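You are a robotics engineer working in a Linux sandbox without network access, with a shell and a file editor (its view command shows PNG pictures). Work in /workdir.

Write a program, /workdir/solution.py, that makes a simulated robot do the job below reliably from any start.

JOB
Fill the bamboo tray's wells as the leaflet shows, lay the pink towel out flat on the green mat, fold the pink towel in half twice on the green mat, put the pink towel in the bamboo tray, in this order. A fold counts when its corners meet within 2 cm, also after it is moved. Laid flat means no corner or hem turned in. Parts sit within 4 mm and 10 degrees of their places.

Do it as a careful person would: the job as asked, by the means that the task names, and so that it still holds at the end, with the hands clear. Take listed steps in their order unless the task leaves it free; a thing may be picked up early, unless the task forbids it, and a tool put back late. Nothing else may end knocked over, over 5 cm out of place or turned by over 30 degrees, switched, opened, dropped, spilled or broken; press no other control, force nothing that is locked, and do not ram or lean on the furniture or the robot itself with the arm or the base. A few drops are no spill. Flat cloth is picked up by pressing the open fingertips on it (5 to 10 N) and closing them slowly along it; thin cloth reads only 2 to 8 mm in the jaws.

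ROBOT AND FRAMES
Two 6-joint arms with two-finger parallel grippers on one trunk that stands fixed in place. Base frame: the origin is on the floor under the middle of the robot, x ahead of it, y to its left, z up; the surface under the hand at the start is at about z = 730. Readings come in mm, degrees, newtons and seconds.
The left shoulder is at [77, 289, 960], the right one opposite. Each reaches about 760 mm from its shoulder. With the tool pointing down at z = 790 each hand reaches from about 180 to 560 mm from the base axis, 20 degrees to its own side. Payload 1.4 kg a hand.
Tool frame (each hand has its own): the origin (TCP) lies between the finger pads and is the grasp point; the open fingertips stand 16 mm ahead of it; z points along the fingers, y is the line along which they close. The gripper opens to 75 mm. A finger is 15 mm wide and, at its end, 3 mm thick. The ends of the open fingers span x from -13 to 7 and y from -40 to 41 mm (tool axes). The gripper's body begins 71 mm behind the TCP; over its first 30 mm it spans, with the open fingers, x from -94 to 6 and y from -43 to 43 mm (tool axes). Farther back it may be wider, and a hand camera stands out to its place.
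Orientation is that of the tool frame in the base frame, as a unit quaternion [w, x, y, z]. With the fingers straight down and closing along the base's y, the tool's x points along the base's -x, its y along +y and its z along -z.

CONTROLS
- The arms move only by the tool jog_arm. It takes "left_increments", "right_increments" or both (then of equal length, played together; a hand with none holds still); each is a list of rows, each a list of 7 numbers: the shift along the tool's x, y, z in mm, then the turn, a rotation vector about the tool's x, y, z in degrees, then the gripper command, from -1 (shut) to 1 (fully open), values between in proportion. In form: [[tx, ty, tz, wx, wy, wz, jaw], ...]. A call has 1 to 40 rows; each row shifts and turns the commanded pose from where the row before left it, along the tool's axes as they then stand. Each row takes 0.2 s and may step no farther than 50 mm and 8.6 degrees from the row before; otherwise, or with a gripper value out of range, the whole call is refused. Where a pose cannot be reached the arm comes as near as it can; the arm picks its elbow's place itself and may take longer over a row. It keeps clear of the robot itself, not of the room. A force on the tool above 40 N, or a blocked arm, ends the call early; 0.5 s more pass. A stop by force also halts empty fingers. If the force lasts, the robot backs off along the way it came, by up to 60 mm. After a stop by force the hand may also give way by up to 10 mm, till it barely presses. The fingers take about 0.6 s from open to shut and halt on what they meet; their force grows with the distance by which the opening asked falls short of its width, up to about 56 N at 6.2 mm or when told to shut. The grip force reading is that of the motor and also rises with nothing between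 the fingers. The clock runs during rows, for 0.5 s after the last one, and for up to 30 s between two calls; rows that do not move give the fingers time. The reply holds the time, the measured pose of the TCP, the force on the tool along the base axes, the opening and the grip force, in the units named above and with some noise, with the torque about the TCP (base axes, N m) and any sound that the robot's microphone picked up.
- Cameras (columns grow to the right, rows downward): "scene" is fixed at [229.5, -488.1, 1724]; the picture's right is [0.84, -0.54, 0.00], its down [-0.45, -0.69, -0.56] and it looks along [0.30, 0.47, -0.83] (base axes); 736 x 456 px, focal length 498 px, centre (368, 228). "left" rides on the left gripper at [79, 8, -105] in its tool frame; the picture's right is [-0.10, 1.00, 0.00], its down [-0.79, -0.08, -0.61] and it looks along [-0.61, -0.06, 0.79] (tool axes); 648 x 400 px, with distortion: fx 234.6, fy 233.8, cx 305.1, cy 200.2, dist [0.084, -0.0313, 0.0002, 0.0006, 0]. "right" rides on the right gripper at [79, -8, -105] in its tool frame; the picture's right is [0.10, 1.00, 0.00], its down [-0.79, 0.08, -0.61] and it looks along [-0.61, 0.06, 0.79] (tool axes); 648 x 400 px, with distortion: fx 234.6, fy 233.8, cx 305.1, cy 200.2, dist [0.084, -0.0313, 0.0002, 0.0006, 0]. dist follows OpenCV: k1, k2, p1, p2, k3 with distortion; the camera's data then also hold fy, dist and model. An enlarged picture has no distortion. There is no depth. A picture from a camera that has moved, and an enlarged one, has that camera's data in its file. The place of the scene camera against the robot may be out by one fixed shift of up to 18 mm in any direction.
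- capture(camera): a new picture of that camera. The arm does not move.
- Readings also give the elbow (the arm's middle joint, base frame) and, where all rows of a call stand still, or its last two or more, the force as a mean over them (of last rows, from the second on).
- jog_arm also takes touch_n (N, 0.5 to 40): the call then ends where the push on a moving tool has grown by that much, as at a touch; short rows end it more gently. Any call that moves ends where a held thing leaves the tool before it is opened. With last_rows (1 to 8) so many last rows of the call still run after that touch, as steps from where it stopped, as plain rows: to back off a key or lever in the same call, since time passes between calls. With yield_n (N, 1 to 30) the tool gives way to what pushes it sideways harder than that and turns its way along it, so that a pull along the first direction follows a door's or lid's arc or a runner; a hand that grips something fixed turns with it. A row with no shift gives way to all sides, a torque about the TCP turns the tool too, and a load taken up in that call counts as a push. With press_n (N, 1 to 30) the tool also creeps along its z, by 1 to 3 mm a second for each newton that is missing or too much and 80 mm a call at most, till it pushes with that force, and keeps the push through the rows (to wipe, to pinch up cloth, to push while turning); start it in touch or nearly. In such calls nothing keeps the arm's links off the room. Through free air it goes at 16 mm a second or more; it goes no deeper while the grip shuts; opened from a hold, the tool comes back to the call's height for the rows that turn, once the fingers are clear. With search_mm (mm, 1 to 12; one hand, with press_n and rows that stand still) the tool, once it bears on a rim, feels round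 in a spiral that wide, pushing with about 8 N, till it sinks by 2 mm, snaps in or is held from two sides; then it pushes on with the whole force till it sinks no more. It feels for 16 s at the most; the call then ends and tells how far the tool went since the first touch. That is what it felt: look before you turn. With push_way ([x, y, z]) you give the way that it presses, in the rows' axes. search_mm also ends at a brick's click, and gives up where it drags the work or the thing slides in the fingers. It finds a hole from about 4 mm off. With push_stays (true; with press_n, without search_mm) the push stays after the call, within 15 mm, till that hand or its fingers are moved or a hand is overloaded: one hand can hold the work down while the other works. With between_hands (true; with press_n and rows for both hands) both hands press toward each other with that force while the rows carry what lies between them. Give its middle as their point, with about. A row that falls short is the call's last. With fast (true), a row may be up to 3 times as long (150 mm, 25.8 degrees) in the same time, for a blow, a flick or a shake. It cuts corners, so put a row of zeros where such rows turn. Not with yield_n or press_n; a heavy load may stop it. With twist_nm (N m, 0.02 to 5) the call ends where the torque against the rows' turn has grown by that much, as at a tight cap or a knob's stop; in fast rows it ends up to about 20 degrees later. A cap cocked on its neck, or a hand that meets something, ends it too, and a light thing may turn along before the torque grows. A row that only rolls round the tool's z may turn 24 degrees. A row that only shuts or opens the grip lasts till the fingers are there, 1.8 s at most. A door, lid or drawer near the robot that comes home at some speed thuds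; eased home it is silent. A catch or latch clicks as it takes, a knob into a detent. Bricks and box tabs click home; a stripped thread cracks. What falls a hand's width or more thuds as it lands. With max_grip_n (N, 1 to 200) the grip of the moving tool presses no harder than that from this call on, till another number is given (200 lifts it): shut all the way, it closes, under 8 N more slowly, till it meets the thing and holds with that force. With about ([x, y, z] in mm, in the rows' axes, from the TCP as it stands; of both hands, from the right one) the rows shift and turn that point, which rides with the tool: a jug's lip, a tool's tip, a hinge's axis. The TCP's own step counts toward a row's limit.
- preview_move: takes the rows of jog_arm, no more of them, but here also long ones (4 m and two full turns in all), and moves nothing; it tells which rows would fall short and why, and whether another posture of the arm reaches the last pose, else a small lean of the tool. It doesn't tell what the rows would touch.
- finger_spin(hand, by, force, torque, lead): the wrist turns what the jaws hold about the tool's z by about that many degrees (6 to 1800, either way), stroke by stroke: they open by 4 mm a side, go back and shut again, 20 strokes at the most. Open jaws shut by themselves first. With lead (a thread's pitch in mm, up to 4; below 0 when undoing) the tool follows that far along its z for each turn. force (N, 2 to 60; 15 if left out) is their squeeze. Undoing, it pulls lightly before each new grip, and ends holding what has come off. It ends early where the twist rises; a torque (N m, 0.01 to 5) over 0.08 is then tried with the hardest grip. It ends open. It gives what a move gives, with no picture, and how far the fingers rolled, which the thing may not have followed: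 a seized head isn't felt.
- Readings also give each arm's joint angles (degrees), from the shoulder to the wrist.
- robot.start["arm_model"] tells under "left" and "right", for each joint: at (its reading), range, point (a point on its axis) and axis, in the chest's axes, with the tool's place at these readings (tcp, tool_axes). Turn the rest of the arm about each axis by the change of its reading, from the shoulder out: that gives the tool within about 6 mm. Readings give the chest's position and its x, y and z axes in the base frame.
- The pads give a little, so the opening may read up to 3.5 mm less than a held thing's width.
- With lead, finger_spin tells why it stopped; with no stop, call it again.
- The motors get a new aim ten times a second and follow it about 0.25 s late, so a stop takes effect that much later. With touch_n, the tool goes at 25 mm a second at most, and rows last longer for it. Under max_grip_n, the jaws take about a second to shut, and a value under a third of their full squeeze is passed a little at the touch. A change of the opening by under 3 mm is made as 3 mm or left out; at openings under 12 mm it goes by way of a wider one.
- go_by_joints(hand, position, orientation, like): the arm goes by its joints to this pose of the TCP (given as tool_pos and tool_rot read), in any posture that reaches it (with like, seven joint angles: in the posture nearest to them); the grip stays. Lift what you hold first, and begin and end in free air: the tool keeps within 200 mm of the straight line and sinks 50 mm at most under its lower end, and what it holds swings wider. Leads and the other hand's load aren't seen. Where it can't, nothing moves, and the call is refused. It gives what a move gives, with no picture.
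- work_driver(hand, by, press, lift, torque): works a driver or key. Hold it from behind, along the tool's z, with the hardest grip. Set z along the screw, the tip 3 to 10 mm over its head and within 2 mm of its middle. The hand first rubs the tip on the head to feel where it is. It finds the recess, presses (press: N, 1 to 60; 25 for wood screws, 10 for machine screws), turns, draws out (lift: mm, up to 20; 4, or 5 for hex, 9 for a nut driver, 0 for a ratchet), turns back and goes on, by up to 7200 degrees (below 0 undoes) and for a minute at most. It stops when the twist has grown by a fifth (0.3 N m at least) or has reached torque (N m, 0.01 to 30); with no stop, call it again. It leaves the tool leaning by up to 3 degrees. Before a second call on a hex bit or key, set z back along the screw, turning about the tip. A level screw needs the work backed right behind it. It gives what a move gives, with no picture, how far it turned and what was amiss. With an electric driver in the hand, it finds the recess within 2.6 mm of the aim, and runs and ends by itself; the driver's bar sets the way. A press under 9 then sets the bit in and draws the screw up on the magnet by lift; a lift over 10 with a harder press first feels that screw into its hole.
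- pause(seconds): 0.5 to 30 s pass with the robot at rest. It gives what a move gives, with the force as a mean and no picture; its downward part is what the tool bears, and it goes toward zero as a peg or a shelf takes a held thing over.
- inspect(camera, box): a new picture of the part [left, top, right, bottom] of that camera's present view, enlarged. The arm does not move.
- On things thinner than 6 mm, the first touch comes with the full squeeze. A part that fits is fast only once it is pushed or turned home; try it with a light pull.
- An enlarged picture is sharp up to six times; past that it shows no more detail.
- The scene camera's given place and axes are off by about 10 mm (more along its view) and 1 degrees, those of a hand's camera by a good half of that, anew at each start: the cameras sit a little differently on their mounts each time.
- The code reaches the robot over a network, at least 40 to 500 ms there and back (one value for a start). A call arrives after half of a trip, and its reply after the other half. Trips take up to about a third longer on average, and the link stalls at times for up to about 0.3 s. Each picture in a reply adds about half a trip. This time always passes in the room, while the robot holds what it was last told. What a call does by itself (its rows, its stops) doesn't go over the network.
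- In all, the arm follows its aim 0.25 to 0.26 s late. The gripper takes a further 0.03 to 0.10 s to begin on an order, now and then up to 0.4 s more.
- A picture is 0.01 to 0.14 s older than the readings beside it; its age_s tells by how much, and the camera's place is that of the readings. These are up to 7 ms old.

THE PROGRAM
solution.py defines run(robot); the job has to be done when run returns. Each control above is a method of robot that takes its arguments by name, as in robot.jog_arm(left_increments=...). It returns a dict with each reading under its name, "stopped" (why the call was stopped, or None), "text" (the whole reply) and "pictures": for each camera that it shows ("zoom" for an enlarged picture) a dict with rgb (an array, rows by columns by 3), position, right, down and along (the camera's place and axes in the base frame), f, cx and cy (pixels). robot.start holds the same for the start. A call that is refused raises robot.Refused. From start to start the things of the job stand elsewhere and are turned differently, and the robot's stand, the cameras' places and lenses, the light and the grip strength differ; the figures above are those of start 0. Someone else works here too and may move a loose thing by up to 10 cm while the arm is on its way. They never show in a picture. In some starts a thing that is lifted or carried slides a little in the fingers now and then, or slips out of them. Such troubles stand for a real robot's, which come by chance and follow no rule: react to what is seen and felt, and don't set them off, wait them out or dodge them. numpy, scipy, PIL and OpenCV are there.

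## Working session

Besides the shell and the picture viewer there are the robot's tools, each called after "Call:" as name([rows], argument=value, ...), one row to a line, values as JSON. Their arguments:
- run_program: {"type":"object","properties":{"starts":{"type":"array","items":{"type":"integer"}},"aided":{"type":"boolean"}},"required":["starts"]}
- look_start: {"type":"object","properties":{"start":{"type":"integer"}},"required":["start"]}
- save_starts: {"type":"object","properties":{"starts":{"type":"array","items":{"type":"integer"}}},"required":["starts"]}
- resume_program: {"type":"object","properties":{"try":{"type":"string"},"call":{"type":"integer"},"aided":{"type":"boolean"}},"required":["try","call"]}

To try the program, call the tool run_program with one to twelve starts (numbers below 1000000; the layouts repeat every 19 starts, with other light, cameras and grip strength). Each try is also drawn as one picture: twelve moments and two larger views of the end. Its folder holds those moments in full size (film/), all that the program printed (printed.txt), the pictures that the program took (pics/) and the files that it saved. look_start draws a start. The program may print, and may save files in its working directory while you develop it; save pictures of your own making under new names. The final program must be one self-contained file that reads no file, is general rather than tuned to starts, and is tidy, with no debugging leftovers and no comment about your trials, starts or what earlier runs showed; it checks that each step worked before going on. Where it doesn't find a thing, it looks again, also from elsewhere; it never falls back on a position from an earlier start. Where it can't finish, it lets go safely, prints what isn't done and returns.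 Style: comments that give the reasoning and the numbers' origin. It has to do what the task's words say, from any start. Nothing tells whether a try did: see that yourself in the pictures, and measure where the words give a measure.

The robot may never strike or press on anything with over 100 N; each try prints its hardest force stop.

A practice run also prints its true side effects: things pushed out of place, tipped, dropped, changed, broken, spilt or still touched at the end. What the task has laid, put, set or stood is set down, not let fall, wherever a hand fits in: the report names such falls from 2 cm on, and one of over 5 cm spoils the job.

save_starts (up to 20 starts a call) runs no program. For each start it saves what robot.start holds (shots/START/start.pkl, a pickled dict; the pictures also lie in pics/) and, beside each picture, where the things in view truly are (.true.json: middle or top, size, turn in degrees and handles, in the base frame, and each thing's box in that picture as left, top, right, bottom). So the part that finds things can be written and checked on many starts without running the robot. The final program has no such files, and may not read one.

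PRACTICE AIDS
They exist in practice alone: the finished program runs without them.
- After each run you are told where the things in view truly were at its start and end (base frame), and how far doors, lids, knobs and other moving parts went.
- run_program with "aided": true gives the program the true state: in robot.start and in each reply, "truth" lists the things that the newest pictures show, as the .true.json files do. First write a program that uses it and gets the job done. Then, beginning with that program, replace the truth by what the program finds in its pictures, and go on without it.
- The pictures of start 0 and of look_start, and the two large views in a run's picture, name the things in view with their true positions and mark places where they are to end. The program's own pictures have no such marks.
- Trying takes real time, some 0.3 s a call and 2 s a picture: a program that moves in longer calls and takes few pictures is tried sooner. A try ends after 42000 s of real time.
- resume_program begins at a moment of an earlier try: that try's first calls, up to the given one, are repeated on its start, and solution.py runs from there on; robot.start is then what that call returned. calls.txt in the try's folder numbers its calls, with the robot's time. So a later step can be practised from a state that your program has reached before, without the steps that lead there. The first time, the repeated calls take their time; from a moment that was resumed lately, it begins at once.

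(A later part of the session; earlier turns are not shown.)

```bash
cd /workdir && cat p0_doc.py p1_base.py p3_move.py
```

```text
"""Fills the bamboo tray's wells, lays the pink towel out, folds it twice and puts it in the tray.

The arms' readings are some degrees off, so the program first calibrates both arms and their
cameras on the outlines of the mat and the tray, and refines that with every later picture. Each
step is aimed from close by and looked at afterwards; one that did not work is tried again.
Lengths are in mm, angles in degrees, forces in newtons.
"""
import collections
import itertools
import math

import cv2
import numpy as np
from scipy import ndimage, signal, stats
from scipy.sparse import csgraph

# ---------------------------------------------------------------------------------------------
# Geometry. Millimetres, degrees and newtons; base frame unless a name says otherwise.
# ---------------------------------------------------------------------------------------------

HANDS = ("left", "right")
X, Y, Z = np.eye(3)
MAT_Z = 730.0  # the table's height, from the job's text
TIP_AHEAD = 16.0  # the fingertips stand this far ahead of the TCP, from the job's text


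class Trouble(Exception):
    """A step that cannot be finished; the text says why."""


def vec(*numbers):
    return np.array(numbers, float)


def length(v):
    return np.linalg.norm(v, axis=-1)


def unit(v):
    return v / (length(v)[..., None] + 1e-9)


def at_height(point, z):
    return vec(point[0], point[1], z)


def bearing(v):
    return math.degrees(math.atan2(v[1], v[0]))


def toward(angle):
    return vec(math.cos(math.radians(angle)), math.sin(math.radians(angle)), 0)


def wrap(angle, period=360.0):
    return (angle + period / 2) % period - period / 2


def ramp(x, zero, one):
    """0 at `zero`, 1 at `one`, linear between and flat outside."""
    return np.clip((x - zero) / (one - zero), 0, 1)


def turn(rotation_vector):
    return cv2.Rodrigues(np.radians(np.asarray(rotation_vector, float)))[0]


def turn_vector(rotation):
    """Inverse of turn(), for turns of less than half a circle."""
    axis = (rotation - rotation.T)[[2, 0, 1], [1, 2, 0]] / 2
    return unit(axis) * math.degrees(math.atan2(length(axis), (np.trace(rotation) - 1) / 2))


def from_quaternion(q):
    angle = 2 * math.atan2(length(vec(*q[1:])), q[0])
    return turn(unit(vec(*q[1:])) * math.degrees(angle))


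def attitude(heading, pitch=0.0, roll=0.0):
    """Tool axes with the fingers down and the hand's camera looking toward `heading`; then the
    fingertips are swung forward by `pitch` and toward the tool's +y by `roll`."""
    return turn(Z * heading) @ turn(Y * -pitch) @ turn(X * roll) @ np.diag([-1.0, 1.0, -1.0])


def leaning(rotation, way, angle):
    """`rotation` with the fingertips swung by `angle` toward the level direction `way`."""
    return turn(np.cross(unit(at_height(way, 0)), Z) * angle) @ rotation


def to_base(pose, points):
    """Points given in a flat frame (x, y, yaw) on the table, in the base frame."""
    return np.asarray(points, float) @ turn(Z * pose[2]).T + at_height(pose, 0)


def from_base(pose, points):
    return (np.asarray(points, float) - at_height(pose, 0)) @ turn(Z * pose[2])


# ---------------------------------------------------------------------------------------------
# The arms. The links are the distances between the joint points of robot.start["arm_model"].
# ---------------------------------------------------------------------------------------------

ARM_BASE = {"left": vec(60, 300, 960), "right": vec(60, -300, 960)}
BEAM_FRONT, BEAM_TOP = 135.0, 900.0  # the beam that carries the arms
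SHOULDER_OUT, UPPER_ARM, FOREARM, WRIST_LINK = 20.0, 264.0, vec(-60, 0, 245), 74.0
WRIST_TO_TCP = vec(44, 0, 166.2)
CAMERA_AT = {"left": vec(79, 8, -105), "right": vec(79, -8, -105)}
# The joints' ranges less a few degrees for the calibration offsets. The elbow is straight at 14
# degrees and is kept well short of that, where the arm would be weak along its length.
JOINT_LOW = vec(-135, -80, 26, -85, -80, -113)
JOINT_HIGH = vec(135, 110, 160, 85, 80, 113)


def forward(hand, q):
    """The TCP's place and axes at these joint angles."""
    axes = turn(Z * q[0])
    place = ARM_BASE[hand] + axes[:, 0] * SHOULDER_OUT
    for angle, link in zip(q[1:4], (Z * UPPER_ARM, FOREARM, Z * WRIST_LINK)):
        axes = axes @ turn(Y * angle)
        place = place + axes @ link
    axes = axes @ turn(X * q[4]) @ turn(Z * q[5])
    return place + axes @ WRIST_TO_TCP, axes


def inverse(hand, place, axes):
    """Joint angles for a pose, elbow up; a pose too far away gives a straight elbow."""
    wrist = place - axes @ WRIST_TO_TCP - ARM_BASE[hand]
    yaw = bearing(wrist)
    m = turn(Z * -yaw) @ axes
    pitch = math.atan2(m[0, 2], m[2, 2]) % (2 * math.pi)
    out = math.hypot(wrist[0], wrist[1]) - SHOULDER_OUT - WRIST_LINK * math.sin(pitch)
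    up = wrist[2] - WRIST_LINK * math.cos(pitch)
    forearm = math.hypot(FOREARM[0], FOREARM[2])
    bend = math.acos(max(-1, min(1, (out**2 + up**2 - UPPER_ARM**2 - forearm**2)
                                 / (2 * UPPER_ARM * forearm))))
    shoulder = math.atan2(out, up) - math.atan2(forearm * math.sin(bend),
                                                UPPER_ARM + forearm * math.cos(bend))
    elbow = bend - math.atan2(FOREARM[0], FOREARM[2])
    side, roll = math.asin(max(-1, min(1, -m[1, 2]))), math.atan2(m[1, 0], m[1, 1])
    return vec(yaw, *np.degrees([shoulder, elbow, pitch - shoulder - elbow, side, roll]))


def joint_room(q):
    """Degrees to the nearest joint limit; below zero the pose is out of reach."""
    return float(np.minimum(q - JOINT_LOW, JOINT_HIGH - q).min())


def behind_beam(points, eye):
    """Whether the beam hides the points from a camera at `eye`."""
    part = np.clip((BEAM_TOP + 5 - points[..., 2]) / (eye[2] - points[..., 2]), 0, 1)
    return points[..., 0] + part * (eye[0] - points[..., 0]) < BEAM_FRONT + 12


# ---------------------------------------------------------------------------------------------
# Moving. All poses here are true ones; the calibration turns them into the robot's own.
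# ---------------------------------------------------------------------------------------------

# How far friction leaves each joint behind its command, measured on moves through free air.
LAG = vec(0.08, 0.28, 0.2, 0.42, 0.35, 0.42)
ROW_SECONDS, ROWS_A_CALL = 0.2, 40
FULL_OPENING = 75.0
PARTS_TOP = 816.0  # no part stands higher, in the tray or in its well
# The hand's bulk in tool axes, from the job's text: fingertips, the corners of the gripper's
# body with its rails, the camera, and the wrist's motors.
HAND_POINTS = np.array(
    [(x, y, 16) for x in (-13, 7) for y in (-12, 12)]
    + [(x, y, z) for x in (-94, 6) for y in (-55, 55) for z in (-71, -101)]
    + [(x, y, z) for x in (62, 102) for y in (-28, 28) for z in (-85, -128)]
    + [(-44 + x, y, -180) for x, y in ((-70, 0), (70, 0), (0, -70), (0, 70))], float)


def eased(count):
    """`count` fractions up to 1 that speed up over the first two rows and slow down over the last
    three, so that the soft joints do not overshoot and what hangs in the hand does not swing."""
    k = np.arange(count)
    speed = np.minimum(1, np.minimum((k + 1) / 2.5, (count - k) / 3.5))
    return np.cumsum(speed) / speed.sum()


class Rig:
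    """The robot, with what is known about it and the table."""

    def __init__(self, robot):
        self.robot = robot
        self.calibration = Calibration(robot.start)
        self.leaflet = None
        self.standing = [(0, 0, *TRAY_HALF)]  # where parts stand in the tray: u, v and half sizes
        self.missed = collections.defaultdict(list)  # for each part, where it was sought in vain
        self.joints, self.width, self.jaw, self.aim = {}, {}, {}, {}
        self._read(robot.start)
        for hand in HANDS:
            self.aim[hand] = self.joints[hand]
            self.jaw[hand] = min(self.width[hand] + 0.5, FULL_OPENING)

    def _read(self, reply):
        self.reply = reply
        for hand in HANDS:
            if hand + "_tool_pos" in reply:
                self.joints[hand] = inverse(hand, vec(*reply[hand + "_tool_pos"]),
                                            from_quaternion(reply[hand + "_tool_rot"]))
                self.width[hand] = reply[hand + "_width"]

    def pose(self, hand):
        return forward(hand, self.joints[hand] + self.calibration.offsets(hand))

    def joints_for(self, hand, place, axes):
        return inverse(hand, place, axes) - self.calibration.offsets(hand)

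    def room(self, hand, place, axes):
        """How freely the hand can take this pose: the least of its joints' room (degrees) and of
        half its distance (mm) from the things around. Below zero it can't."""
        q = self.joints_for(hand, place, axes)
        if joint_room(q) < 0:
            return joint_room(q)
        points = place + HAND_POINTS @ axes.T
        # The robot keeps its hands off the beam by its own readings, and 11 mm farther than here.
        read_place, read_axes = forward(hand, q)
        both = np.vstack([points, read_place + HAND_POINTS @ read_axes.T - 11 * X])
        gaps = [np.maximum(both[:, 0] - BEAM_FRONT - 15, both[:, 2] - BEAM_TOP - 10).min(),
                points[4:12, 2].min() - MAT_Z - 8, points[12:, 2].min() - MAT_Z - 25]
        # It does not keep the camera off the shoulder and the upper arm, 55 mm in radius.
        upper_arm = UPPER_ARM * (turn(Z * q[0]) @ turn(Y * q[1]))[:, 2]
        from_shoulder = points - ARM_BASE[hand]
        part = np.clip(from_shoulder @ upper_arm / UPPER_ARM**2, 0, 1)
        gaps.append(length(from_shoulder - part[:, None] * upper_arm).min() - 80)
        if self.leaflet is not None:
            # It leans back by about 25 degrees and is 265 mm high; 15 mm are kept from it.
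            u, v, z = from_base(self.leaflet, points).T
            gaps.append(np.max([0.4 * (z - MAT_Z) - u, abs(v) - LEAFLET_HALF,
                                z - MAT_Z - 265], 0).min() - 15)
        u, v, z = from_base(self.calibration.tray, points[4:]).T
        for at_u, at_v, half_u, half_v, top in [(0, 0, *TRAY_HALF, RACK_Z)] + [
                (*box, PARTS_TOP) for box in self.standing]:
            gaps.append(np.max([abs(u - at_u) - half_u, abs(v - at_v) - half_v, z - top], 0).min() - 6)
        return min(joint_room(q), min(gaps) / 2)

    def _rows(self, hand, joint_rows, openings):
        """jog_arm rows that lead the joints through these angles. Each joint is commanded ahead
        by its lag, to the side that it moves to. Also gives how far each joint last went one way."""
        before = self.joints[hand]
        lead, run = self.aim[hand] - before, np.zeros(6)
        place, axes = forward(hand, before + lead)
        rows = []
        for q, opening in zip(joint_rows, openings):
            step = q - before
            run = np.where(step * run < 0, 0, run) + step
            lead = lead + (LAG * np.sign(step) - lead) * (1 - np.exp(-abs(step) / 0.2))
            new_place, new_axes = forward(hand, q + lead)
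            rows.append([*((new_place - place) @ axes), *turn_vector(axes.T @ new_axes),
                         2 * opening / FULL_OPENING - 1])
            before, place, axes = q, new_place, new_axes
        self.aim[hand], self.jaw[hand] = before + lead, openings[-1]
        return [[round(float(number), 4) for number in row] for row in rows], run

    def play(self, joint_rows, openings=None, rest=0, **options):
        """Runs rows of joint angles for one hand or both, then `rest` still rows. `openings`
        gives a hand's opening in mm, as one number or one for each row. True if nothing stopped it."""
        rows, runs = {}, {}
        for hand, qs in joint_rows.items():
            opening = np.broadcast_to((openings or {}).get(hand, self.jaw[hand]), len(qs))
            rows[hand], runs[hand] = self._rows(hand, [*qs] + [qs[-1]] * rest,
                                                [*opening] + [opening[-1]] * rest)
        for first in range(0, len(qs) + rest, ROWS_A_CALL):
            self._read(self.robot.jog_arm(**{hand + "_increments": some[first:first + ROWS_A_CALL]
                                             for hand, some in rows.items()}, **options))
            if self.reply["stopped"]:
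                break
        # The command itself is not reported. After a stop or a press it is where the hand is;
        # otherwise a joint that has been moving shows by how much the reckoning has drifted.
        for hand, run in runs.items():
            lead, due = self.aim[hand] - self.joints[hand], LAG * np.sign(run)
            lead = np.where(abs(run) > 1, due + np.clip((lead - due) / 2, -LAG, LAG),
                            np.clip(lead, -1.5 * LAG, 1.5 * LAG))
            self.aim[hand] = self.joints[hand] + lead * (not self.reply["stopped"]
                                                         and "press_n" not in options)
        return not self.reply["stopped"]

    def move(self, paths, speed=150.0, openings=None, rest=0, **options):
        """Leads one hand or both in straight lines through lists of poses, equally many for each.
        `speed` is in mm a second; turning by a degree takes as long as going 5 mm."""
        keys = {hand: [self.pose(hand), *poses] for hand, poses in paths.items()}
        legs = np.max([[max(length(b[0] - a[0]), 5 * length(turn_vector(a[1].T @ b[1])), 1e-3)
                        for a, b in zip(poses, poses[1:])] for poses in keys.values()], 0)
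        steady = legs.sum() / (speed * ROW_SECONDS)
        count = math.ceil(steady + min(2.2, 2 * steady))
        phases = np.interp(eased(count) * legs.sum(), np.r_[0, np.cumsum(legs)],
                           range(len(legs) + 1))
        joint_rows = {hand: [] for hand in keys}
        for hand, poses in keys.items():
            for phase in phases:
                leg = min(int(phase), len(legs) - 1)
                (a, a_axes), (b, b_axes), part = poses[leg], poses[leg + 1], phase - leg
                q = self.joints_for(hand, a + part * (b - a),
                                    a_axes @ turn(part * turn_vector(a_axes.T @ b_axes)))
                if joint_room(q) < min(-3, joint_room(self.joints[hand]) - 1):
                    note("out of reach", hand, a + part * (b - a), q)  # DEV
                    raise Trouble(f"the way is out of the {hand} arm's reach")
                joint_rows[hand].append(q)
        return self.play(joint_rows, openings, rest, **options)

    def _arc(self, hand, goal, count, bulge):
        """Joint angles from here to the goal's, which always stays within reach. The way is lifted
        where it would dip below the lower of its ends, and bulges (outward, upward) in its middle."""
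        start, rows = self.joints[hand], []
        floor = min(forward(hand, start)[0][2], forward(hand, goal)[0][2], 900)
        for part in eased(count):
            q = start + part * (goal - start)
            place, axes = forward(hand, q)
            place = at_height(place, max(place[2], floor))
            rows.append(inverse(hand, place + math.sin(math.pi * part)
                                * (bulge[0] * toward(q[0]) + bulge[1] * Z), axes))
        return rows

    def travel(self, goals, openings=None, rest=1):
        """Takes empty hands to poses, each by the first way that has room, or else the roomiest."""
        ways = {}
        for hand, pose in goals.items():
            goal, options = self.joints_for(hand, *pose), []
            enough = min(0, self.room(hand, *self.pose(hand)), self.room(hand, *pose)) - 1
            for bulge in ((0, 0), (0, 60), (60, 40), (-60, 60), (120, 60), (60, 140), (-60, 140)):
                options.append((min(self.room(hand, *forward(hand, q + self.calibration.offsets(hand)))
                                    for q in self._arc(hand, goal, 20, bulge)), bulge))
                if options[-1][0] >= enough:
                    break
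            if len(options) > 1: note("bulge", hand, options)  # DEV
            ways[hand] = goal, max(options)[1]
        for count in range(3, 120):
            joint_rows, longest = {}, 0
            for hand, (goal, bulge) in ways.items():
                joint_rows[hand] = self._arc(hand, goal, count, bulge)
                poses = [forward(hand, q) for q in [self.joints[hand], *joint_rows[hand]]]
                longest = max([longest] + [max(length(b[0] - a[0]) / 44,
                                               length(turn_vector(a[1].T @ b[1])) / 6.8)
                                           for a, b in zip(poses, poses[1:])])
            if longest <= 1:  # rows stay short of jog_arm's limits, with the lead added
                break
        if not self.play(joint_rows, openings, rest):
            raise Trouble("an arm was stopped on its way: " + self.reply["stopped"])

    def settle(self, goals, within=1.0, tries=4):
        """Corrects until the readings put the fingertips within so many mm of their goals."""
        for _ in range(tries):
            off = {hand: [pose] for hand, pose in goals.items()
                   if length(self.pose(hand)[0] - pose[0]) > within}
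            if not off:
                return
            self.move(off, speed=60)

    def shift(self, offsets, speed=100.0, **options):
        """Moves hands by offsets, without turning them."""
        return self.move({hand: [(self.pose(hand)[0] + offset, self.pose(hand)[1])]
                          for hand, offset in offsets.items()}, speed, **options)

    def grip(self, openings, **options):
        """Only opens or shuts: each hand goes through its openings (mm), one a row."""
        openings = {hand: np.atleast_1d(some) for hand, some in openings.items()}
        return self.play({hand: [self.joints[hand]] * len(some) for hand, some in openings.items()},
                         openings, **options)

    def snap(self, hand, box=None):
        """A picture from a hand's camera; with `box`, that part of it enlarged."""
        if box is None:
            data = self.robot.capture(camera=hand)["pictures"][hand]
        else:
            data = self.robot.inspect(camera=hand, box=[int(b) for b in box])["pictures"]["zoom"]
        return self.calibration.take(data, hand)

    def look(self, hand):
        """A whole picture with the hand itself blacked out, placed by the edges it shows."""
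        picture = self.snap(hand)
        picture.rgb[picture.hand_mask(self.width[hand])] = 0
        self.calibration.loosen_tray()
        picture.fitted = self.calibration.observe(picture)
        keep("look", picture)  # DEV
        return picture

    def close_up(self, picture, points, margin):
        """An enlarged picture of the points, from where the whole `picture` was just taken."""
        pixels = picture.project(np.asarray(points))
        low = np.clip(pixels.min(0) - margin, 0, picture.size - 40)
        high = np.clip(pixels.max(0) + margin, low + 40, picture.size)
        close = self.snap(picture.hand, [*low, *high])
        keep("close", close)  # DEV
        return close


# ---------------------------------------------------------------------------------------------
# The first look round
# ---------------------------------------------------------------------------------------------

SIDE = {"left": 1, "right": -1}
TIPS_BOX = (195, 110, 415, 246)  # holds both open fingertips wherever the camera sits on its mount
# Views for the left hand, mirrored for the right: place, heading, pitch and roll. They are high
# above the table, on its near half, and differ in every joint so that the offsets show.
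SURVEY_VIEWS = (((260, 210, 1000), 0, 8, 0), ((330, 330, 990), -50, 10, 12),
                ((300, 170, 960), 35, 5, -12), ((370, 260, 930), -10, 12, 0))
SPARE_VIEWS = (((300, 480, 1000), -20, 12, 0), ((380, 180, 1020), 60, 15, 0))


def mirrored(hand, place, heading, pitch, roll):
    s = SIDE[hand]
    return vec(*place) * (1, s, 1), attitude(s * heading, pitch, s * roll)


def rest_pose(hand):
    """Above the near edge of the table on the hand's own side, out of the other's way."""
    return mirrored(hand, (250, 400, 980), 10, 5, 0)


def fit_best(calibration, part, spread, guesses, pictures, outline):
    """Fits the pictures from each guess of the mat's or the tray's pose. Gives, best first, how
    many points of that outline fitted and the calibration that goes with it."""
    before, fits = (calibration.state, calibration.cov), []
    for guess in guesses:
        calibration.state, calibration.cov = before[0].copy(), before[1].copy()
        calibration.forget(part, spread, guess)
        fitted = calibration.observe(*pictures)
        fits.append((fitted[outline], calibration.state, calibration.cov))
    calibration.state, calibration.cov = before
    note("fits", guesses, [int(fit[0]) for fit in fits])  # DEV
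    return sorted(fits, key=lambda fit: -fit[0])


def adopt(calibration, fit, pictures):
    calibration.state, calibration.cov = fit[1:]
    for picture in pictures:
        calibration.observe(picture)


def fit_mat(rig, pictures):
    """Finds the mat and fits it to the pictures. Uncalibrated views disagree by centimetres, so
    besides the best placement the best one square to the robot is tried, for either hand's views."""
    guesses = [find_mat(pictures, range(-20, 21, 2)), find_mat(pictures, [0])]
    guesses += [find_mat([p for p in pictures if p.hand == hand], [0]) for hand in HANDS]
    guesses = [guess for k, guess in enumerate(guesses)
               if all(length((guess - other) * (1, 1, 6)) > 30 for other in guesses[:k])]
    best = fit_best(rig.calibration, Calibration.MAT, (25, 25, 3), guesses, pictures, 0)[0]
    found = best[0] > 35 * len(pictures)  # a true fit has 60 points a picture or more
    if found:
        adopt(rig.calibration, best, pictures)
    return found


def fit_tray(rig, pictures):
    """Finds the tray anew and fits it to the pictures. The end with the wells is the one at which
    clearly more of their rims fit."""
    pose = find_tray(pictures)
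    if pose is None:
        return False
    best, other = fit_best(rig.calibration, Calibration.TRAY, (15, 15, 4),
                           [pose, pose - 180 * Z], pictures, 2)
    found = best[0] > 30 + 1.5 * other[0]
    if found:
        adopt(rig.calibration, best, pictures)
    return found


def refit_tray(rig, pictures):
    """Fits a tray that has been shifted. Its wells may be filled by now, so the end that has them
    is taken to point about as it did."""
    pose = find_tray(pictures)
    if pose is not None:
        pose[2] = rig.calibration.tray[2] + wrap(pose[2] - rig.calibration.tray[2], 180)
        best, = fit_best(rig.calibration, Calibration.TRAY, (15, 15, 4), [pose], pictures, 1)
        if best[0] > 30 * len(pictures):
            adopt(rig.calibration, best, pictures)


def survey(rig):
    """Calibrates both hands and finds the mat, the tray and the leaflet. Gives the pictures."""
    calibration = rig.calibration
    pictures, tip_views, uncalibrated = [], {hand: [] for hand in HANDS}, set(HANDS)
    for number, view in enumerate(SURVEY_VIEWS + SPARE_VIEWS, 1):
        rig.travel({hand: mirrored(hand, *view) for hand in HANDS},
                   {hand: FULL_OPENING for hand in HANDS}, rest=2)
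        for hand in HANDS:
            pictures.append(rig.snap(hand))
            if hand in uncalibrated:
                tip_views[hand].append(rig.snap(hand, TIPS_BOX))
        if number < len(SURVEY_VIEWS):
            continue
        for hand in sorted(uncalibrated):
            tips = find_fingertips(tip_views[hand])
            if tips is not None and calibration.fit_fingertips(tip_views[hand][-1], tips):
                uncalibrated.remove(hand)
        for picture in pictures:
            calibration.pose(picture)
            if picture.hand not in uncalibrated:
                picture.rgb[picture.hand_mask(FULL_OPENING)] = 0
        if not uncalibrated and fit_mat(rig, pictures) and fit_tray(rig, pictures):
            rig.leaflet = find_leaflet(pictures)
            for picture in pictures: keep("survey", picture)  # DEV
            return pictures
    raise Trouble("the fingertips, the mat or the tray could not be made out")


def other(hand):
    return HANDS[hand == "left"]


def near_other(hand, point):
    """Whether a hand over this point would come too near the other one at its rest."""
    return length((point - rest_pose(other(hand))[0])[:2]) < 230


def look_over(rig, points, earlier=(), backs=(30, 110, 190, 270), heights=(380, 310)):
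    """Takes an empty hand to where its camera sees the most of the points, as steeply as it can
    and from another side than the earlier pictures did, and gives the picture. The camera may stand
    at these distances back from the points' middle and at these heights over the mat."""
    middle, options = points.mean(0), []
    for hand in HANDS:
        radial = bearing(middle - ARM_BASE[hand])
        mount, mount_axes = rig.calibration.camera_in_tool(hand)
        for swing, back, height in itertools.product((0, -35, 35, -70, 70), backs, heights):
            eye = at_height(middle, MAT_Z + height) - back * toward(radial + swing)
            # The picture is clear of the fingers from the tool's axis to 38 degrees ahead of it.
            axes = attitude(radial + swing, math.degrees(math.atan2(back, height)) - 19)
            pose = eye - axes @ mount, axes
            if rig.room(hand, *pose) < 3 or near_other(hand, pose[0]):
                continue
            local = (points - eye) @ axes @ mount_axes
            across, down = local[:, 0] / local[:, 2], local[:, 1] / local[:, 2]
            seen = ((abs(across) < 1.1) & (down > -0.76) & ~behind_beam(points, eye)
                    & (down < np.where(abs(across) < 0.15, 0.3, -0.15)))
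            fresh = min([length(eye - picture.place) for picture in earlier] + [220]) / 220
            options.append((seen.mean() + 0.6 * fresh - back / 1000 - abs(swing) / 700
                            - length(pose[0] - rig.pose(hand)[0]) / 4000, hand, pose))
    if not options:
        raise Trouble("no camera can be brought over the place to be looked at")
    _, hand, pose = max(options, key=lambda option: option[0])
    rig.travel({hand: pose, other(hand): rest_pose(other(hand))}, {hand: FULL_OPENING}, rest=2)
    return rig.look(hand)


def look_from(rig, eye, target):
    """Takes an empty hand's camera to `eye`, turned so that the target shows ahead of the fingers,
    and gives the picture. None if neither hand can."""
    options = []
    for hand in HANDS:
        mount, mount_axes = rig.calibration.camera_in_tool(hand)
        for swing, pitch, roll in itertools.product(range(-105, 106, 15), range(-30, 51, 10), range(-40, 41, 20)):
            axes = attitude(bearing(target - ARM_BASE[hand]) + swing, pitch, roll)
            pose = eye - axes @ mount, axes
            across, down, along = (target - eye) @ axes @ mount_axes
            if (abs(across) < 0.9 * along and -0.62 * along < down < -0.3 * along
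                    and not near_other(hand, pose[0]) and rig.room(hand, *pose) > 1):
                options.append((30 * abs(across / along) - 60 * down / along + (abs(pitch) + abs(roll)) / 4
                                + abs(swing) / 10 + length(pose[0] - rig.pose(hand)[0]) / 40, hand, pose))
    if not options:
        return None
    _, hand, pose = min(options, key=lambda option: option[0])
    rig.travel({hand: pose, other(hand): rest_pose(other(hand))}, {hand: FULL_OPENING}, rest=2)
    return rig.look(hand)
```

```bash
cd /workdir && cat devhead.py | head -150; cat t92.py; cat fl.py
```

```text
import pickle as _pk, time as _time, os as _os, traceback as _tb, copy as _copy
import numpy as _np
_np.set_printoptions(suppress=True, linewidth=200, precision=1)
_LOG=open('log.txt','w'); _KEPT=[]; _STATES={}; _D={'n':0,'t':0,'truth':None,'rig':None,'t0':_time.time()}
def note(*a):
    _LOG.write(f"#{_D['n']} {_D['t']:.0f}s "+' '.join(str(round(x,1)) if isinstance(x,float) else str(x) for x in a)+'\n'); _LOG.flush()
def keep(tag,picture,**extra):
    d={k:v for k,v in picture.__dict__.items() if k!='rgb'}
    d.update(extra); d.update(tag=tag,n=_D['n'],truth=_D['truth'],rgb=picture.rgb.round().astype('uint8'))
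    import cv2
    d['rgb']=cv2.imencode('.png',d['rgb'])[1]
    if _D['rig'] is not None: d['state']=_D['rig'].calibration.state.copy()
    _KEPT.append(d)
def truth(name,key='centre'):
    for t in _D['truth'] or []:
        if t['name']==name and key in t: return _np.array(t[key])
class Proxy:
    def __init__(s,robot): s._r=robot; s.start=robot.start; s.Refused=robot.Refused; _D['truth']=robot.start.get('truth')
    def __getattr__(s,name):
        f=getattr(s._r,name)
        def call(**k):
            if _D['rig'] is not None:
                _STATES[_D['n']]=_copy.deepcopy({a:b for a,b in _D['rig'].__dict__.items() if a not in('robot','reply','calibration')}|{'cal':_D['rig'].calibration.__dict__})
            _D['n']+=1; r=f(**k); _D['t']=r.get('t',_D['t'])
            if r.get('truth'):
                old={(t['name'],'centre' in t):t for t in _D['truth'] or []}; old.update({(t['name'],'centre' in t):t for t in r['truth']}); _D['truth']=list(old.values())
            if name not in('capture','inspect'):
                extra=[l[:170] for l in r['text'].split('\n') if not l.startswith(('left_','right_','chest','t:','right joints','left joints'))]
                hs=[h for h in('left','right') if h+'_increments' in k]
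                note('  jog',len(k.get(hs[0]+'_increments')) if hs else name,{a:b for a,b in k.items() if 'incr' not in a} or '',*[f"{h[0]} {r[h+'_tool_pos']} F{r[h+'_ft_force']} w{r[h+'_width']} g{r[h+'_gripper_force']}" for h in hs],extra or '')
            return r
        return call
def scene(rig,tag='scene',P=None,rad=300):
    if P is None: d=rig.robot.capture(camera='scene')['pictures']['scene']; rig.scene0={k:v for k,v in d.items() if k!='rgb'}
    else:
        c=rig.scene0; dd=_np.array(P,float)-c['position']; z=dd@c['along']; u=c['cx']+c['f']*(dd@c['right'])/z; v=c['cy']+c['f']*(dd@c['down'])/z; r=c['f']*rad/z
        u=min(max(u,20),716); v=min(max(v,20),436)
        d=rig.robot.inspect(camera='scene',box=[int(x) for x in(max(0,u-r),max(0,v-r*.62),min(736,u+r),min(456,v+r*.62))])['pictures']['zoom']
    keep(tag,Picture(d))
def make_rig(robot,resume=None):
    robot=Proxy(robot)
    if resume is None:
        rig=Rig(robot); rig.scene0={k:v for k,v in robot.start['pictures']['scene'].items() if k!='rgb'}
    else:
        st=_pk.load(open(f'/workdir/runs/{resume[0]}/states.pkl','rb'))[resume[1]]
        rig=Rig.__new__(Rig); rig.calibration=Calibration.__new__(Calibration); rig.calibration.__dict__.update(st.pop('cal')); rig.__dict__.update(st); rig.robot=robot; _D['n']=resume[1]
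        rig._read(robot.start); rig.aim=dict(rig.joints)
    _D['rig']=rig; return rig
def finish():
    if _D['rig'] is not None: _STATES[_D['n']]=_copy.deepcopy({a:b for a,b in _D['rig'].__dict__.items() if a not in('robot','reply','calibration')}|{'cal':_D['rig'].calibration.__dict__})
    note('real time',_time.time()-_D['t0']); _pk.dump(_KEPT,open('kept.pkl','wb')); _pk.dump(_STATES,open('states.pkl','wb'))
import pickle,numpy as np,itertools,sys
from lib import *
np.set_printoptions(suppress=True,linewidth=200,precision=1)
R=pickle.load(open('flips.pkl','rb')); rows=[]
for d in R:
    B,S,E,U=(d[k][d['idx']] for k in 'BSEU'); al=unit(at_height(B[0]+B[1]-B[2]-B[3],0)); A=np.stack([al,np.cross(al,Z)]).T
    dr=((B[0]+B[1]-S[0]-S[1])/2@A); q=(U-U[0])@A; late=((E[0]+E[1]-U[0]-U[1])/2@A); mid=((S[0]+S[1]-E[0]-E[1])/2@A)
    r=dict(run=d['run'][:3]+'_'+d['run'][9:],drag=dr[0],mid=mid[0],late=late[0],in3=(d['t0']-B[2])@A,in4=(d['t0']-B[3])@A,s3=(d['t0']-S[2])@A,s4=(d['t0']-S[3])@A,z3=S[2,2]-730,z4=S[3,2]-730,tz=d['t0'][2]-730,w0=d['w0'],we=d['we'],q=q,te=(d['te']-E[1])@A,e3=(E[2]-d['te']),e4=(E[3]-d['te']),back=d['back'])
    rows.append(r)
if __name__=='__main__':
  for r in sorted([r for r in rows if r['run'][:3] in sys.argv[1:] and not r['back']],key=lambda r:r['drag']):
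    f=lambda v:','.join(f'{x:.0f}' for x in np.ravel(v))
    print(f"{r['run']:8} dr{r['drag']:.0f}/{r['mid']:.0f}/{r['late']:.0f} in3 {f(r['in3'])} in4 {f(r['in4'])} s3 {f(r['s3'])},{r['z3']:.0f} s4 {f(r['s4'])},{r['z4']:.0f} tz{r['tz']:.0f} w{r['w0']:.1f},{r['we']:.1f} te {f(r['te'])} L3 {f(r['q'][2])} L4 {f(r['q'][3])}")
"""table of all flips with true layer identities -> flips.pkl"""
import pickle,glob,sys,numpy as np,re
from lib import *
def corners(k):
    for t in k['truth'] or []:
        if t['name']=='pink towel' and 'own_corners' in t: return np.array(t['own_corners'],float)
def matc(k):
    for t in k['truth']:
        if t['name']=='green mat' and 'top' in t: return np.array(t['top'],float)
def cal(k,mat): return to_base(mat,corners(k)-at_height(matc(k),0))
def rows(runs):
  out=[]
  for r in runs:
    for f in sorted(glob.glob(f'runs/{r}_*/kept.pkl')):
        K=pickle.load(open(f,'rb')); log=open(f.replace('kept.pkl','log.txt')).read().split('\n')
        for i,k in enumerate(K):
            if k['tag']!='unrolled': continue
            si=next(j for j in range(i,-1,-1) if K[j]['tag']=='shut'); s=K[si]
            b=next(x for x in K[si::-1] if x['tag']=='cloth'); e=next(x for x in K[i::-1] if x['tag']=='end')
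            mat=k['state'][Calibration.MAT]; B,S,E,U=(cal(x,mat) for x in(b,s,e,k))
            o=np.argsort(B[:,1]); R,L=o[:2],o[2:]
            hem={0:1,1:0,2:3,3:2}
            L1,L2=sorted(L,key=lambda j:B[j,2]+U[j,2]+E[j,2]+B[hem[j],2]-0.3*U[hem[j],2]); L4,L3=hem[L1],hem[L2]
            d=dict(run=f.split('/')[1],n=k['n'],B=B,S=S,E=E,U=U,idx=[L1,L2,L3,L4],t0=s['tip'],w0=s['width'],te=e['tip'],we=e['width'])
            d['back']=any(x['tag']=='end' for x in K[max(0,si-14):si] if x['n']>s['n']-45)
            nxt=next((j for j in range(i+1,len(K)) if K[j]['tag']=='unrolled'),len(K))
            fr=next((j for j in range(i,nxt) if K[j]['tag']=='free'),None)
            if fr is not None:
                sj=next(j for j in range(fr,-1,-1) if K[j]['tag']=='shut'); cj=next(j for j in range(sj,-1,-1) if K[j]['tag']=='cloth')
                d.update(T=cal(K[fr],mat),P=cal(K[cj],mat),PS=cal(K[sj],mat),tp=K[sj]['tip'],wp=K[sj]['width'],outP=K[cj]['outline'])
                tj=next((j for j in range(fr,nxt) if K[j]['tag']=='cloth'),None)
                if tj: d.update(T2=cal(K[tj],mat),outT=K[tj]['outline'])
            uj=next((j for j in range(i,nxt) if K[j]['tag']=='cloth'),None)
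            if uj: d.update(outU=K[uj]['outline'],U2=cal(K[uj],mat))
            d['outB']=b['outline']; out.append(d)
  return out
if __name__=='__main__':
    R=rows(sys.argv[1:]); pickle.dump(R,open('flips.pkl','wb')); print(len(R))
```

```bash
cd /workdir && python qs.py 105 | cut -c1-330; sed -n '/^def fold_across/,/^def unfold/p' p6_104.txt
```

```text
5_78 36 T 65 Oslip 39 H 50 O 83 I 113* |F 2,-11 1,-12 d12 |U 1,-11 5,-6 -8,-1 m14 g13.9 |B 1,-11 5,-6 -12,-3 m18 |T 4,-11 9,-10 -5,-3 m16 g15.7 ||undo3.8 41 I 60 64 O 111 O 115* |F 2,-7 7,-2 d9 |U 1,-7 2,-4 -10,-1 m12 g12.2 |B 0,-7 1,-5 -12,-4 m13 |T 8,-2 2,-6 -6,-8 m15 g15.2
5_79 31 T 70 O 115* |F 1,-10 6,-7 d18 |U 1,-10 -4,4 10,3 m16 g15.8 |B 1,-9 -9,-1 9,1 m19 |T 21,-18 34,-9 21,-8 m35 g35.2 ||undo3.7 45 48 48 H 52 O 76 I 93 I 97 I 101 100 I 101 I 106 H 38 I 42 Oslip 35 T 35 H 48 I 105 O
5_80 33 T 59 O 109 O 113* |F 1,-12 3,-9 d10 |U 0,-12 -9,-10 -18,-2 m20 g20.1 ||undo3.8 54 Islip ! 85 I(27,100)slip 55 H 66 O 83 O(27,100) 80 I 106 O 114* |F -1,-6 5,-6 d30 |U -1,-5 23,9 0,14 m28 g27.8 |B -2,-6 22,5 -2,10 m27 |T 20,3 -4,-5 4,10 m25 g24.7
5_81 33 T 61 O(50,27) 114* |F 3,-10 5,-7 d14 |U 4,-9 -11,-14 -17,-9 m21 g21.0 ||undo2.3 25 T 49 O 77 O(100,100) 62 O(100,27) 74 H 52 O 72 O(100,100) 67 H 63 H 64 H 48 H 54 O 77 I 86 I(27,100) 98 O 100 I 114* |F -1,-9 -1,-14 d19 |U -2,-12 12,-5 -10,0 m23 g22.6
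5_82 33 T 59 I 57 H 62 H 41 I 45 I(100,100) 39 H 46 H 60 H 45 I 77 I(100,100) 68 H 56 56 O 68 I 73 70 H 38 H 30 H 33 H 54 O 79 I 112* |F 1,-23 0,-10 d18 |U -1,-11 23,5 2,19 m30
5_83 30 T 65 O 116* |F 2,-8 6,-14 d11 |U 2,-7 -5,-1 -11,11 m22 g22.2 ||undo3.5 55 I 114* |F 2,-7 -3,-13 d18 |U 19,3 -2,-12 2,9 m26 g25.8 ||undo3.5 43 44 I 68 O 114* |F -2,-9 5,-8 d9 |U -2,-9 3,0 -12,2 m15 g15.1 |B -3,-10 2,-2 -18,-3 m19 |T 7,-6 11,-2 -2,3 m14 g13.6
5_84 35 T 64 O 114* Islip 63 H 63 H 62 H 49 H 49 O 89 H 59 O 115* |F 3,-10 -4,14 d17 |U 2,-10 10,-1 -7,7 m19 g19.2 ||undo3.6 55 I 114* |F 4,-7 1,-10 d17 |U 1,-10 -10,-5 -16,0 m20 g19.7 |B 0,-10 -11,-6 -19,-3 m20 |T 13,-8 0,-7 -7,-5 m20 g20.4
5_85 30 T 56 O 114* |F 2,-7 5,-4 d12 |U 1,-6 4,-1 -10,-2 m14 g14.0 |B 1,-7 3,-3 -15,-4 m18 |T 12,-8 13,-10 -2,-15 m16 g16.4 ||undo4.8 52 I 62 O 114* |F 0,-9 3,-6 d10 |U 0,-8 0,0 -34,2 m35 g35.4 ||undo3.7 52 I 67 I 107 O 114* |F -2,-8 1,-3 d8 |U -2,-7 -7,-2 -22,-3 m22 g22.2 |B -2,-8 -8,-3 -23,-3 m24 |T 8,-2 5,-1 -8,-6 m16 g16.5
5_87 36 T 64 Oslip 35 H 33 H 43 O 68 I 114* |F 1,-5 5,-17 d23 |U 0,-4 23,6 6,17 m25 g25.1 ||undo3.8 42 I 78 O(27,50) 112 I 113* |F 3,-13 2,-10 d11 |U 2,-10 -3,-6 -10,5 m19 g19.2 ||undo3.8 45 I 86 O(27,50) 114* |F 1,-5 5,-9 d13 |U 1,-6 -4,-3 -12,3 m16 g15.8 |B 1,-6 -5,-3 -22,-2 m24 |T 13,-3 8,0 -7,-3 m20 g20.0
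5_88 33 T 59 H 52 I 76 O 115* |F 1,-8 -1,-5 d6 |U -2,-5 -2,0 -14,6 m16 g16.3 |B -2,-5 -2,0 -18,3 m19 |T 4,-4 2,3 -10,11 m21 g20.5 ||undo3.8 49 I 78 O 113* |F 2,-10 -1,-6 d14 |U -1,-6 7,10 -4,15 m21 g21.2 ||undo4.8 53 I 60 O 64 I 71 O 71 I 112* |F -2,-7 0,-10 d13 |U -2,-7 4,1 -8,7 m15 g15.2 |B -2,-6 3,1 -11,4 m14 |T 5,-6 7,-2 -6,
5_90 32 T 62 O 115* |F 4,-7 7,-6 d13 |U 4,-7 -3,-5 -10,2 m16 g16.1 |B 3,-8 -4,-4 -14,-1 m18 |T -12,6 -4,0 -9,4 m13 g13.0 ||undo3.6 43 I(27,75) 62 O 115* |F 3,-6 -1,-8 d16 |U -3,-9 16,7 -4,10 m25 g25.5 ||undo3.6 41 I 78 O(27,50) 116* |F -2,-6 5,-6 d22 |U -1,-5 20,2 7,5 m22 g22.5 |B -2,-5 19,0 7,2 m22 |T -1,-5 18,-3 8,0 m19 g19.2
5_96 31 T 63 O 117* |F -5,18 2,-12 d12 |U 2,-12 8,-5 -5,11 m25 g24.7 ||undo3.8 47 I 98 ! 102 O 115* |F -1,15 2,-12 d26 |U 1,-12 26,-1 8,9 m28 g27.7 ||undo3.8 49 I 113* |F -1,-13 6,-10 d15 |U -2,-13 8,1 -5,7 m20 g20.2 ||undo2.4 49 I 114* |F 5,-6 -1,-18 d22 |U -4,-16 22,1 3,7 m31 g30.8 |B -3,-16 21,1 0,4 m30 |T 2,-11 20,-2 3,8 m20
def fold_across(rig, cloth, strip):
    """The second fold. The left hand pinches a ridge across both layers at the strip's right end
    and turns that end over onto the left one. False if it cannot reach."""
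    def inside(corner, hem, inset):
        return corner + FLAP_SIDE * hem + inset * np.cross(Z, hem)

    def aim(picture, point):
        corner, hem = corner_seen(picture, mat, strip.corners[0, 0] + point - plan.point, -strip.along, hems[0])
        note("AIM", (inside(corner, hem, FLAP_INSET) - point) @ np.stack([strip.along, strip.across]).T, wrap(bearing(hem) - bearing(hems[0])))  # DEV
        return inside(corner, hem, FLAP_INSET), wrap(bearing(hem) - bearing(hems[0]))

    # The strip is a little bowed, so each end is reckoned from its own hem.
    mat, hems = rig.calibration.mat, unit(strip.corners[:, 1] - strip.corners[:, 0])
    plan = plan_pinch(rig, "left", inside(strip.corners[0, 0], hems[0], FLAP_INSET), bearing(hems[0]))
    if plan.cost == math.inf:
        return False
    rig.travel({"right": rest_pose("right")})
    if not pinch(rig, cloth, plan, FLAP_OPENING, 10, 200, aim):
        return True
    start, axes = at_height(tip_of(rig, "left"), MAT_Z), rig.pose("left")[1]

    def way(corner, hem, *stages):
        """Let go, the ridge and the flap beyond it unroll by their length less what has slipped
        under the fingertips, and 5 mm away from the open side. The farther the hand leans over, the
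        less the two layers part in doing so; 55 degrees is all that the gripper's body allows."""
        goal = inside(corner, hem, 11.5 - FLAP_INSET - FLAP_OPENING / 2) - 4 * hem
        return [(start + part * (goal - start) + z * Z, leaning(attitude(bearing(heading)), np.cross(heading, Z), lean))
                for part, z, lean in stages for heading in [(1 - part) * -axes[:, 0] + part * hem]]

    # The pinch drags the strip by 10 to 16 mm, so its left end is measured again on the way, while
    # the crease still rolls. Once the flap lies on the strip, a pull on it moves the whole packet.
    expected = strip.corners[1, 0] + start - plan.point - 15 * strip.along
    over = way(expected, hems[1], (0.2, 88, 16), (0.45, 110, 38), (0.72, 86, 55))
    back = [(start + 12 * strip.along + 35 * Z, axes), (start - 5 * strip.along + 15 * Z, axes)]
    # Two layers read 6 mm or more in the jaws, and one 4 mm; then the end is put back.
    if bring(rig, {"left": back[:1]}, 70) and rig.width["left"] > 5:
        if not bring(rig, {"left": over}, 100, rest=2):
            return True
        corner, hem = corner_seen(rig.look("left"), mat, expected, strip.along, hems[1])
        dev_end(rig, strip, expected, corner, wrap(bearing(hem) - bearing(hems[1])))  # DEV
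        # So it is if the strip has come farther than that. The ridge then runs right across it, and in
        # unrolling would part the flap's corners by over 2 cm.
        if rig.width["left"] > 5 and (strip.corners[1, 0] - corner) @ strip.along < 17.5:
            down = way(corner, hem, (0.9, 52, 55), (0.99, 36, 55), (1, 23, 55))
            if bring(rig, {"left": down[:2]}, 100, rest=1) and bring(rig, {"left": down[2:]}, 40, rest=1):
                note("W", rig.width["left"], tip_of(rig, "left") - down[2][0])  # DEV
                let_go(rig, ["left"])
                dev_look(rig, "unrolled", strip.along)  # DEV
            return True
        back = over[-2::-1] + back
    note("BACK", rig.width["left"])  # DEV
    carry(rig, {"left": back}, 90)
    return True


def unfold(rig, cloth, packet, work):
```

```bash
cd /workdir && grep -n "FLAP_INSET, FLAP_SIDE" p6_*.txt; python fl.py 095 101 102 104 105 106; python t92.py 104 105 | cut -c1-150
```

```text
p6_095.txt:331:FLAP_INSET, FLAP_SIDE, FLAP_OPENING = 30, 60, 54
p6_101.txt:328:FLAP_INSET, FLAP_SIDE, FLAP_OPENING = 33, 60, 56
p6_102.txt:330:FLAP_INSET, FLAP_SIDE, FLAP_OPENING = 30, 60, 54
p6_103.txt:411:FLAP_INSET, FLAP_SIDE, FLAP_OPENING = 30, 60, 54
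p6_104.txt:435:FLAP_INSET, FLAP_SIDE, FLAP_OPENING = 30, 60, 54
p6_105.txt:440:FLAP_INSET, FLAP_SIDE, FLAP_OPENING = 30, 60, 54
113
104_65   dr10/0/-8 in3 35,53 in4 37,48 s3 28,43,10 s4 33,41,3 tz4 w8.5,6.1 te -137,61 L3 -10,-12 L4 -69,-1
105_80   dr10/-0/-18 in3 32,52 in4 34,43 s3 31,40,16 s4 28,37,9 tz6 w9.2,6.5 te -63,58 L3 -9,-10 L4 -18,-2
105_87   dr10/2/-7 in3 34,51 in4 39,42 s3 28,45,10 s4 32,36,3 tz6 w10.8,7.3 te -52,55 L3 -4,-3 L4 -12,3
104_59   dr11/-0/-11 in3 28,52 in4 38,41 s3 30,34,25 s4 24,28,19 tz5 w8.7,6.7 te -139,51 L3 -1,-14 L4 -16,-10
105_83   dr11/0/-17 in3 30,54 in4 35,40 s3 33,44,9 s4 36,28,5 tz4 w7.5,6.0 te -57,60 L3 -5,-1 L4 -11,11
105_83   dr11/0/-11 in3 33,50 in4 37,42 s3 24,45,12 s4 24,41,3 tz5 w9.0,6.2 te -55,57 L3 3,-0 L4 -12,2
104_64   dr12/-0/-8 in3 29,54 in4 37,47 s3 29,44,18 s4 32,37,12 tz4 w8.0,6.0 te -138,57 L3 -1,-7 L4 -9,-2
105_96   dr12/-0/-10 in3 25,55 in4 30,37 s3 31,49,7 s4 22,34,3 tz9 w8.8,6.8 te -53,61 L3 8,-5 L4 -6,11
104_59   dr12/0/-3 in3 32,50 in4 37,44 s3 26,41,9 s4 27,41,3 tz5 w9.0,6.7 te -138,55 L3 -12,-20 L4 -22,-15
104_70   dr12/0/-8 in3 31,48 in4 38,44 s3 29,37,16 s4 25,39,11 tz6 w7.8,6.2 te -134,52 L3 3,-9 L4 -13,-12
104_67   dr12/-0/-9 in3 27,49 in4 36,41 s3 27,41,10 s4 31,36,3 tz6 w8.3,6.7 te -141,51 L3 -7,-11 L4 -12,-6
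104_67   dr12/0/-9 in3 28,53 in4 35,42 s3 34,40,13 s4 35,35,5 tz5 w9.9,6.2 te -138,54 L3 -3,-19 L4 -9,-13
104_73   dr12/0/-6 in3 27,56 in4 34,47 s3 32,42,16 s4 36,29,6 tz5 w8.8,6.6 te -139,56 L3 -4,-10 L4 -11,-3
105_85   dr12/-1/-23 in3 28,51 in4 29,48 s3 32,44,9 s4 25,46,3 tz7 w8.5,7.6 te -60,61 L3 -7,-2 L4 -22,-3
104_75   dr12/-0/-8 in3 24,51 in4 32,49 s3 29,44,17 s4 34,41,3 tz5 w8.7,6.6 te -139,58 L3 -9,-12 L4 -15,-9
105_85   dr13/-0/-15 in3 28,50 in4 31,44 s3 29,43,11 s4 28,42,3 tz6 w9.7,6.9 te -57,56 L3 0,0 L4 -34,2
104_71   dr13/-0/-8 in3 29,54 in4 33,43 s3 24,46,9 s4 23,42,3 tz6 w7.7,6.5 te -140,51 L3 1,-3 L4 -8,2
105_84   dr13/-0/-11 in3 30,53 in4 34,46 s3 28,42,9 s4 28,41,3 tz4 w7.8,6.3 te -60,62 L3 -10,-5 L4 -16,0
105_81   dr13/-0/-17 in3 30,50 in4 35,43 s3 30,40,14 s4 32,38,3 tz7 w10.3,6.1 te -60,55 L3 -11,-14 L4 -17,-9
105_78   dr13/-0/-12 in3 26,50 in4 33,48 s3 33,43,17 s4 33,37,11 tz6 w8.6,6.9 te -55,61 L3 2,-4 L4 -10,-2
104_71   dr13/0/-12 in3 32,56 in4 36,51 s3 29,46,17 s4 32,44,10 tz6 w9.4,7.2 te -140,56 L3 -0,-11 L4 -10,-9
105_87   dr13/-0/-11 in3 28,52 in4 31,39 s3 27,42,13 s4 21,38,3 tz6 w7.3,6.6 te -55,57 L3 -3,-6 L4 -10,5
105_90   dr13/0/-12 in3 28,55 in4 35,49 s3 27,46,15 s4 30,44,4 tz7 w9.1,6.7 te -54,59 L3 -3,-5 L4 -10,1
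105_88   dr14/-0/-10 in3 29,52 in4 30,44 s3 30,40,8 s4 22,38,6 tz7 w9.0,6.9 te -55,61 L3 -2,0 L4 -14,6
105_78   dr14/-0/-5 in3 30,55 in4 32,44 s3 38,43,9 s4 34,35,3 tz6 w8.0,6.5 te -53,65 L3 5,-6 L4 -8,-1
104_73   dr14/0/-9 in3 27,54 in4 35,48 s3 26,45,13 s4 28,44,3 tz4 w8.4,6.4 te -138,57 L3 -1,-13 L4 -8,-11
105_85   dr15/0/-12 in3 29,52 in4 33,47 s3 32,45,7 s4 27,45,3 tz6 w10.1,8.5 te -56,60 L3 4,-1 L4 -10,-2
104_65   dr16/0/-5 in3 27,61 in4 43,20 s3 21,45,7 s4 12,17,2 tz5 w7.6,6.6 te -138,60 L3 11,-15 L4 -3,26
105_84   dr17/0/-8 in3 27,52 in4 31,38 s3 22,45,14 s4 22,34,8 tz4 w8.7,6.6 te -52,57 L3 10,-1 L4 -7,7
105_88   dr17/-0/-8 in3 31,53 in4 31,43 s3 30,36,16 s4 17,36,3 tz8 w8.6,7.8 te -49,62 L3 4,1 L4 -8,7
105_88   dr17/0/-6 in3 31,50 in4 33,40 s3 27,41,20 s4 20,38,3 tz7 w9.0,7.8 te -51,63 L3 7,10 L4 -4,15
105_96   dr17/-0/-5 in3 24,56 in4 30,46 s3 29,40,23 s4 27,38,9 tz8 w8.5,7.9 te -46,66 L3 8,1 L4 -5,7
104_69   dr18/0/-6 in3 29,51 in4 32,37 s3 30,40,16 s4 21,38,3 tz5 w8.1,6.8 te -138,58 L3 -2,0 L4 -9,10
105_79   dr18/-0/-5 in3 24,50 in4 30,43 s3 19,48,13 s4 21,43,3 tz5 w9.9,7.1 te -49,60 L3 10,3 L4 -4,4
104_75   dr20/0/-3 in3 27,53 in4 32,46 s3 24,44,19 s4 18,46,3 tz5 w8.4,7.3 te -129,58 L3 9,-2 L4 -6,5
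104_77   dr20/0/-8 in3 25,57 in4 19,31 s3 24,41,32 s4 -3,46,11 tz7 w7.6,6.2 te -131,59 L3 17,7 L4 -2,16
105_82   dr21/0/-4 in3 30,56 in4 31,33 s3 30,35,14 s4 15,33,3 tz5 w7.8,6.9 te -45,63 L3 23,5 L4 2,19
105_90   dr21/-2/-7 in3 26,56 in4 29,50 s3 13,52,8 s4 16,47,3 tz7 w8.9,7.7 te -47,61 L3 16,8 L4 -5,10
105_87   dr21/0/1 in3 28,57 in4 33,40 s3 22,46,26 s4 8,40,4 tz6 w8.4,7.3 te -42,60 L3 23,6 L4 6,17
105_96   dr22/0/-2 in3 30,56 in4 31,41 s3 30,36,8 s4 14,37,5 tz7 w8.5,7.6 te -42,66 L3 26,-0 L4 8,9
105_96   dr22/-0/-1 in3 25,57 in4 30,51 s3 33,25,33 s4 25,22,21 tz8 w7.9,7.0 te -40,68 L3 22,1 L4 3,7
105_81   dr23/-0/-10 in3 28,52 in4 27,43 s3 23,43,4 s4 16,41,3 tz7 w8.7,7.6 te -49,63 L3 12,-5 L4 -10,0
105_83   dr23/0/-4 in3 32,54 in4 34,47 s3 25,44,9 s4 23,39,3 tz5 w8.5,7.5 te -43,66 L3 19,2 L4 2,9
105_90   dr25/-0/-2 in3 25,58 in4 30,52 s3 28,49,16 s4 23,44,5 tz8 w8.4,7.7 te -40,68 L3 20,3 L4 7,5
105_80   dr27/0/-3 in3 25,56 in4 30,49 s3 32,21,26 s4 22,35,15 tz8 w7.2,6.2 te -43,62 L3 23,9 L4 0,14
```

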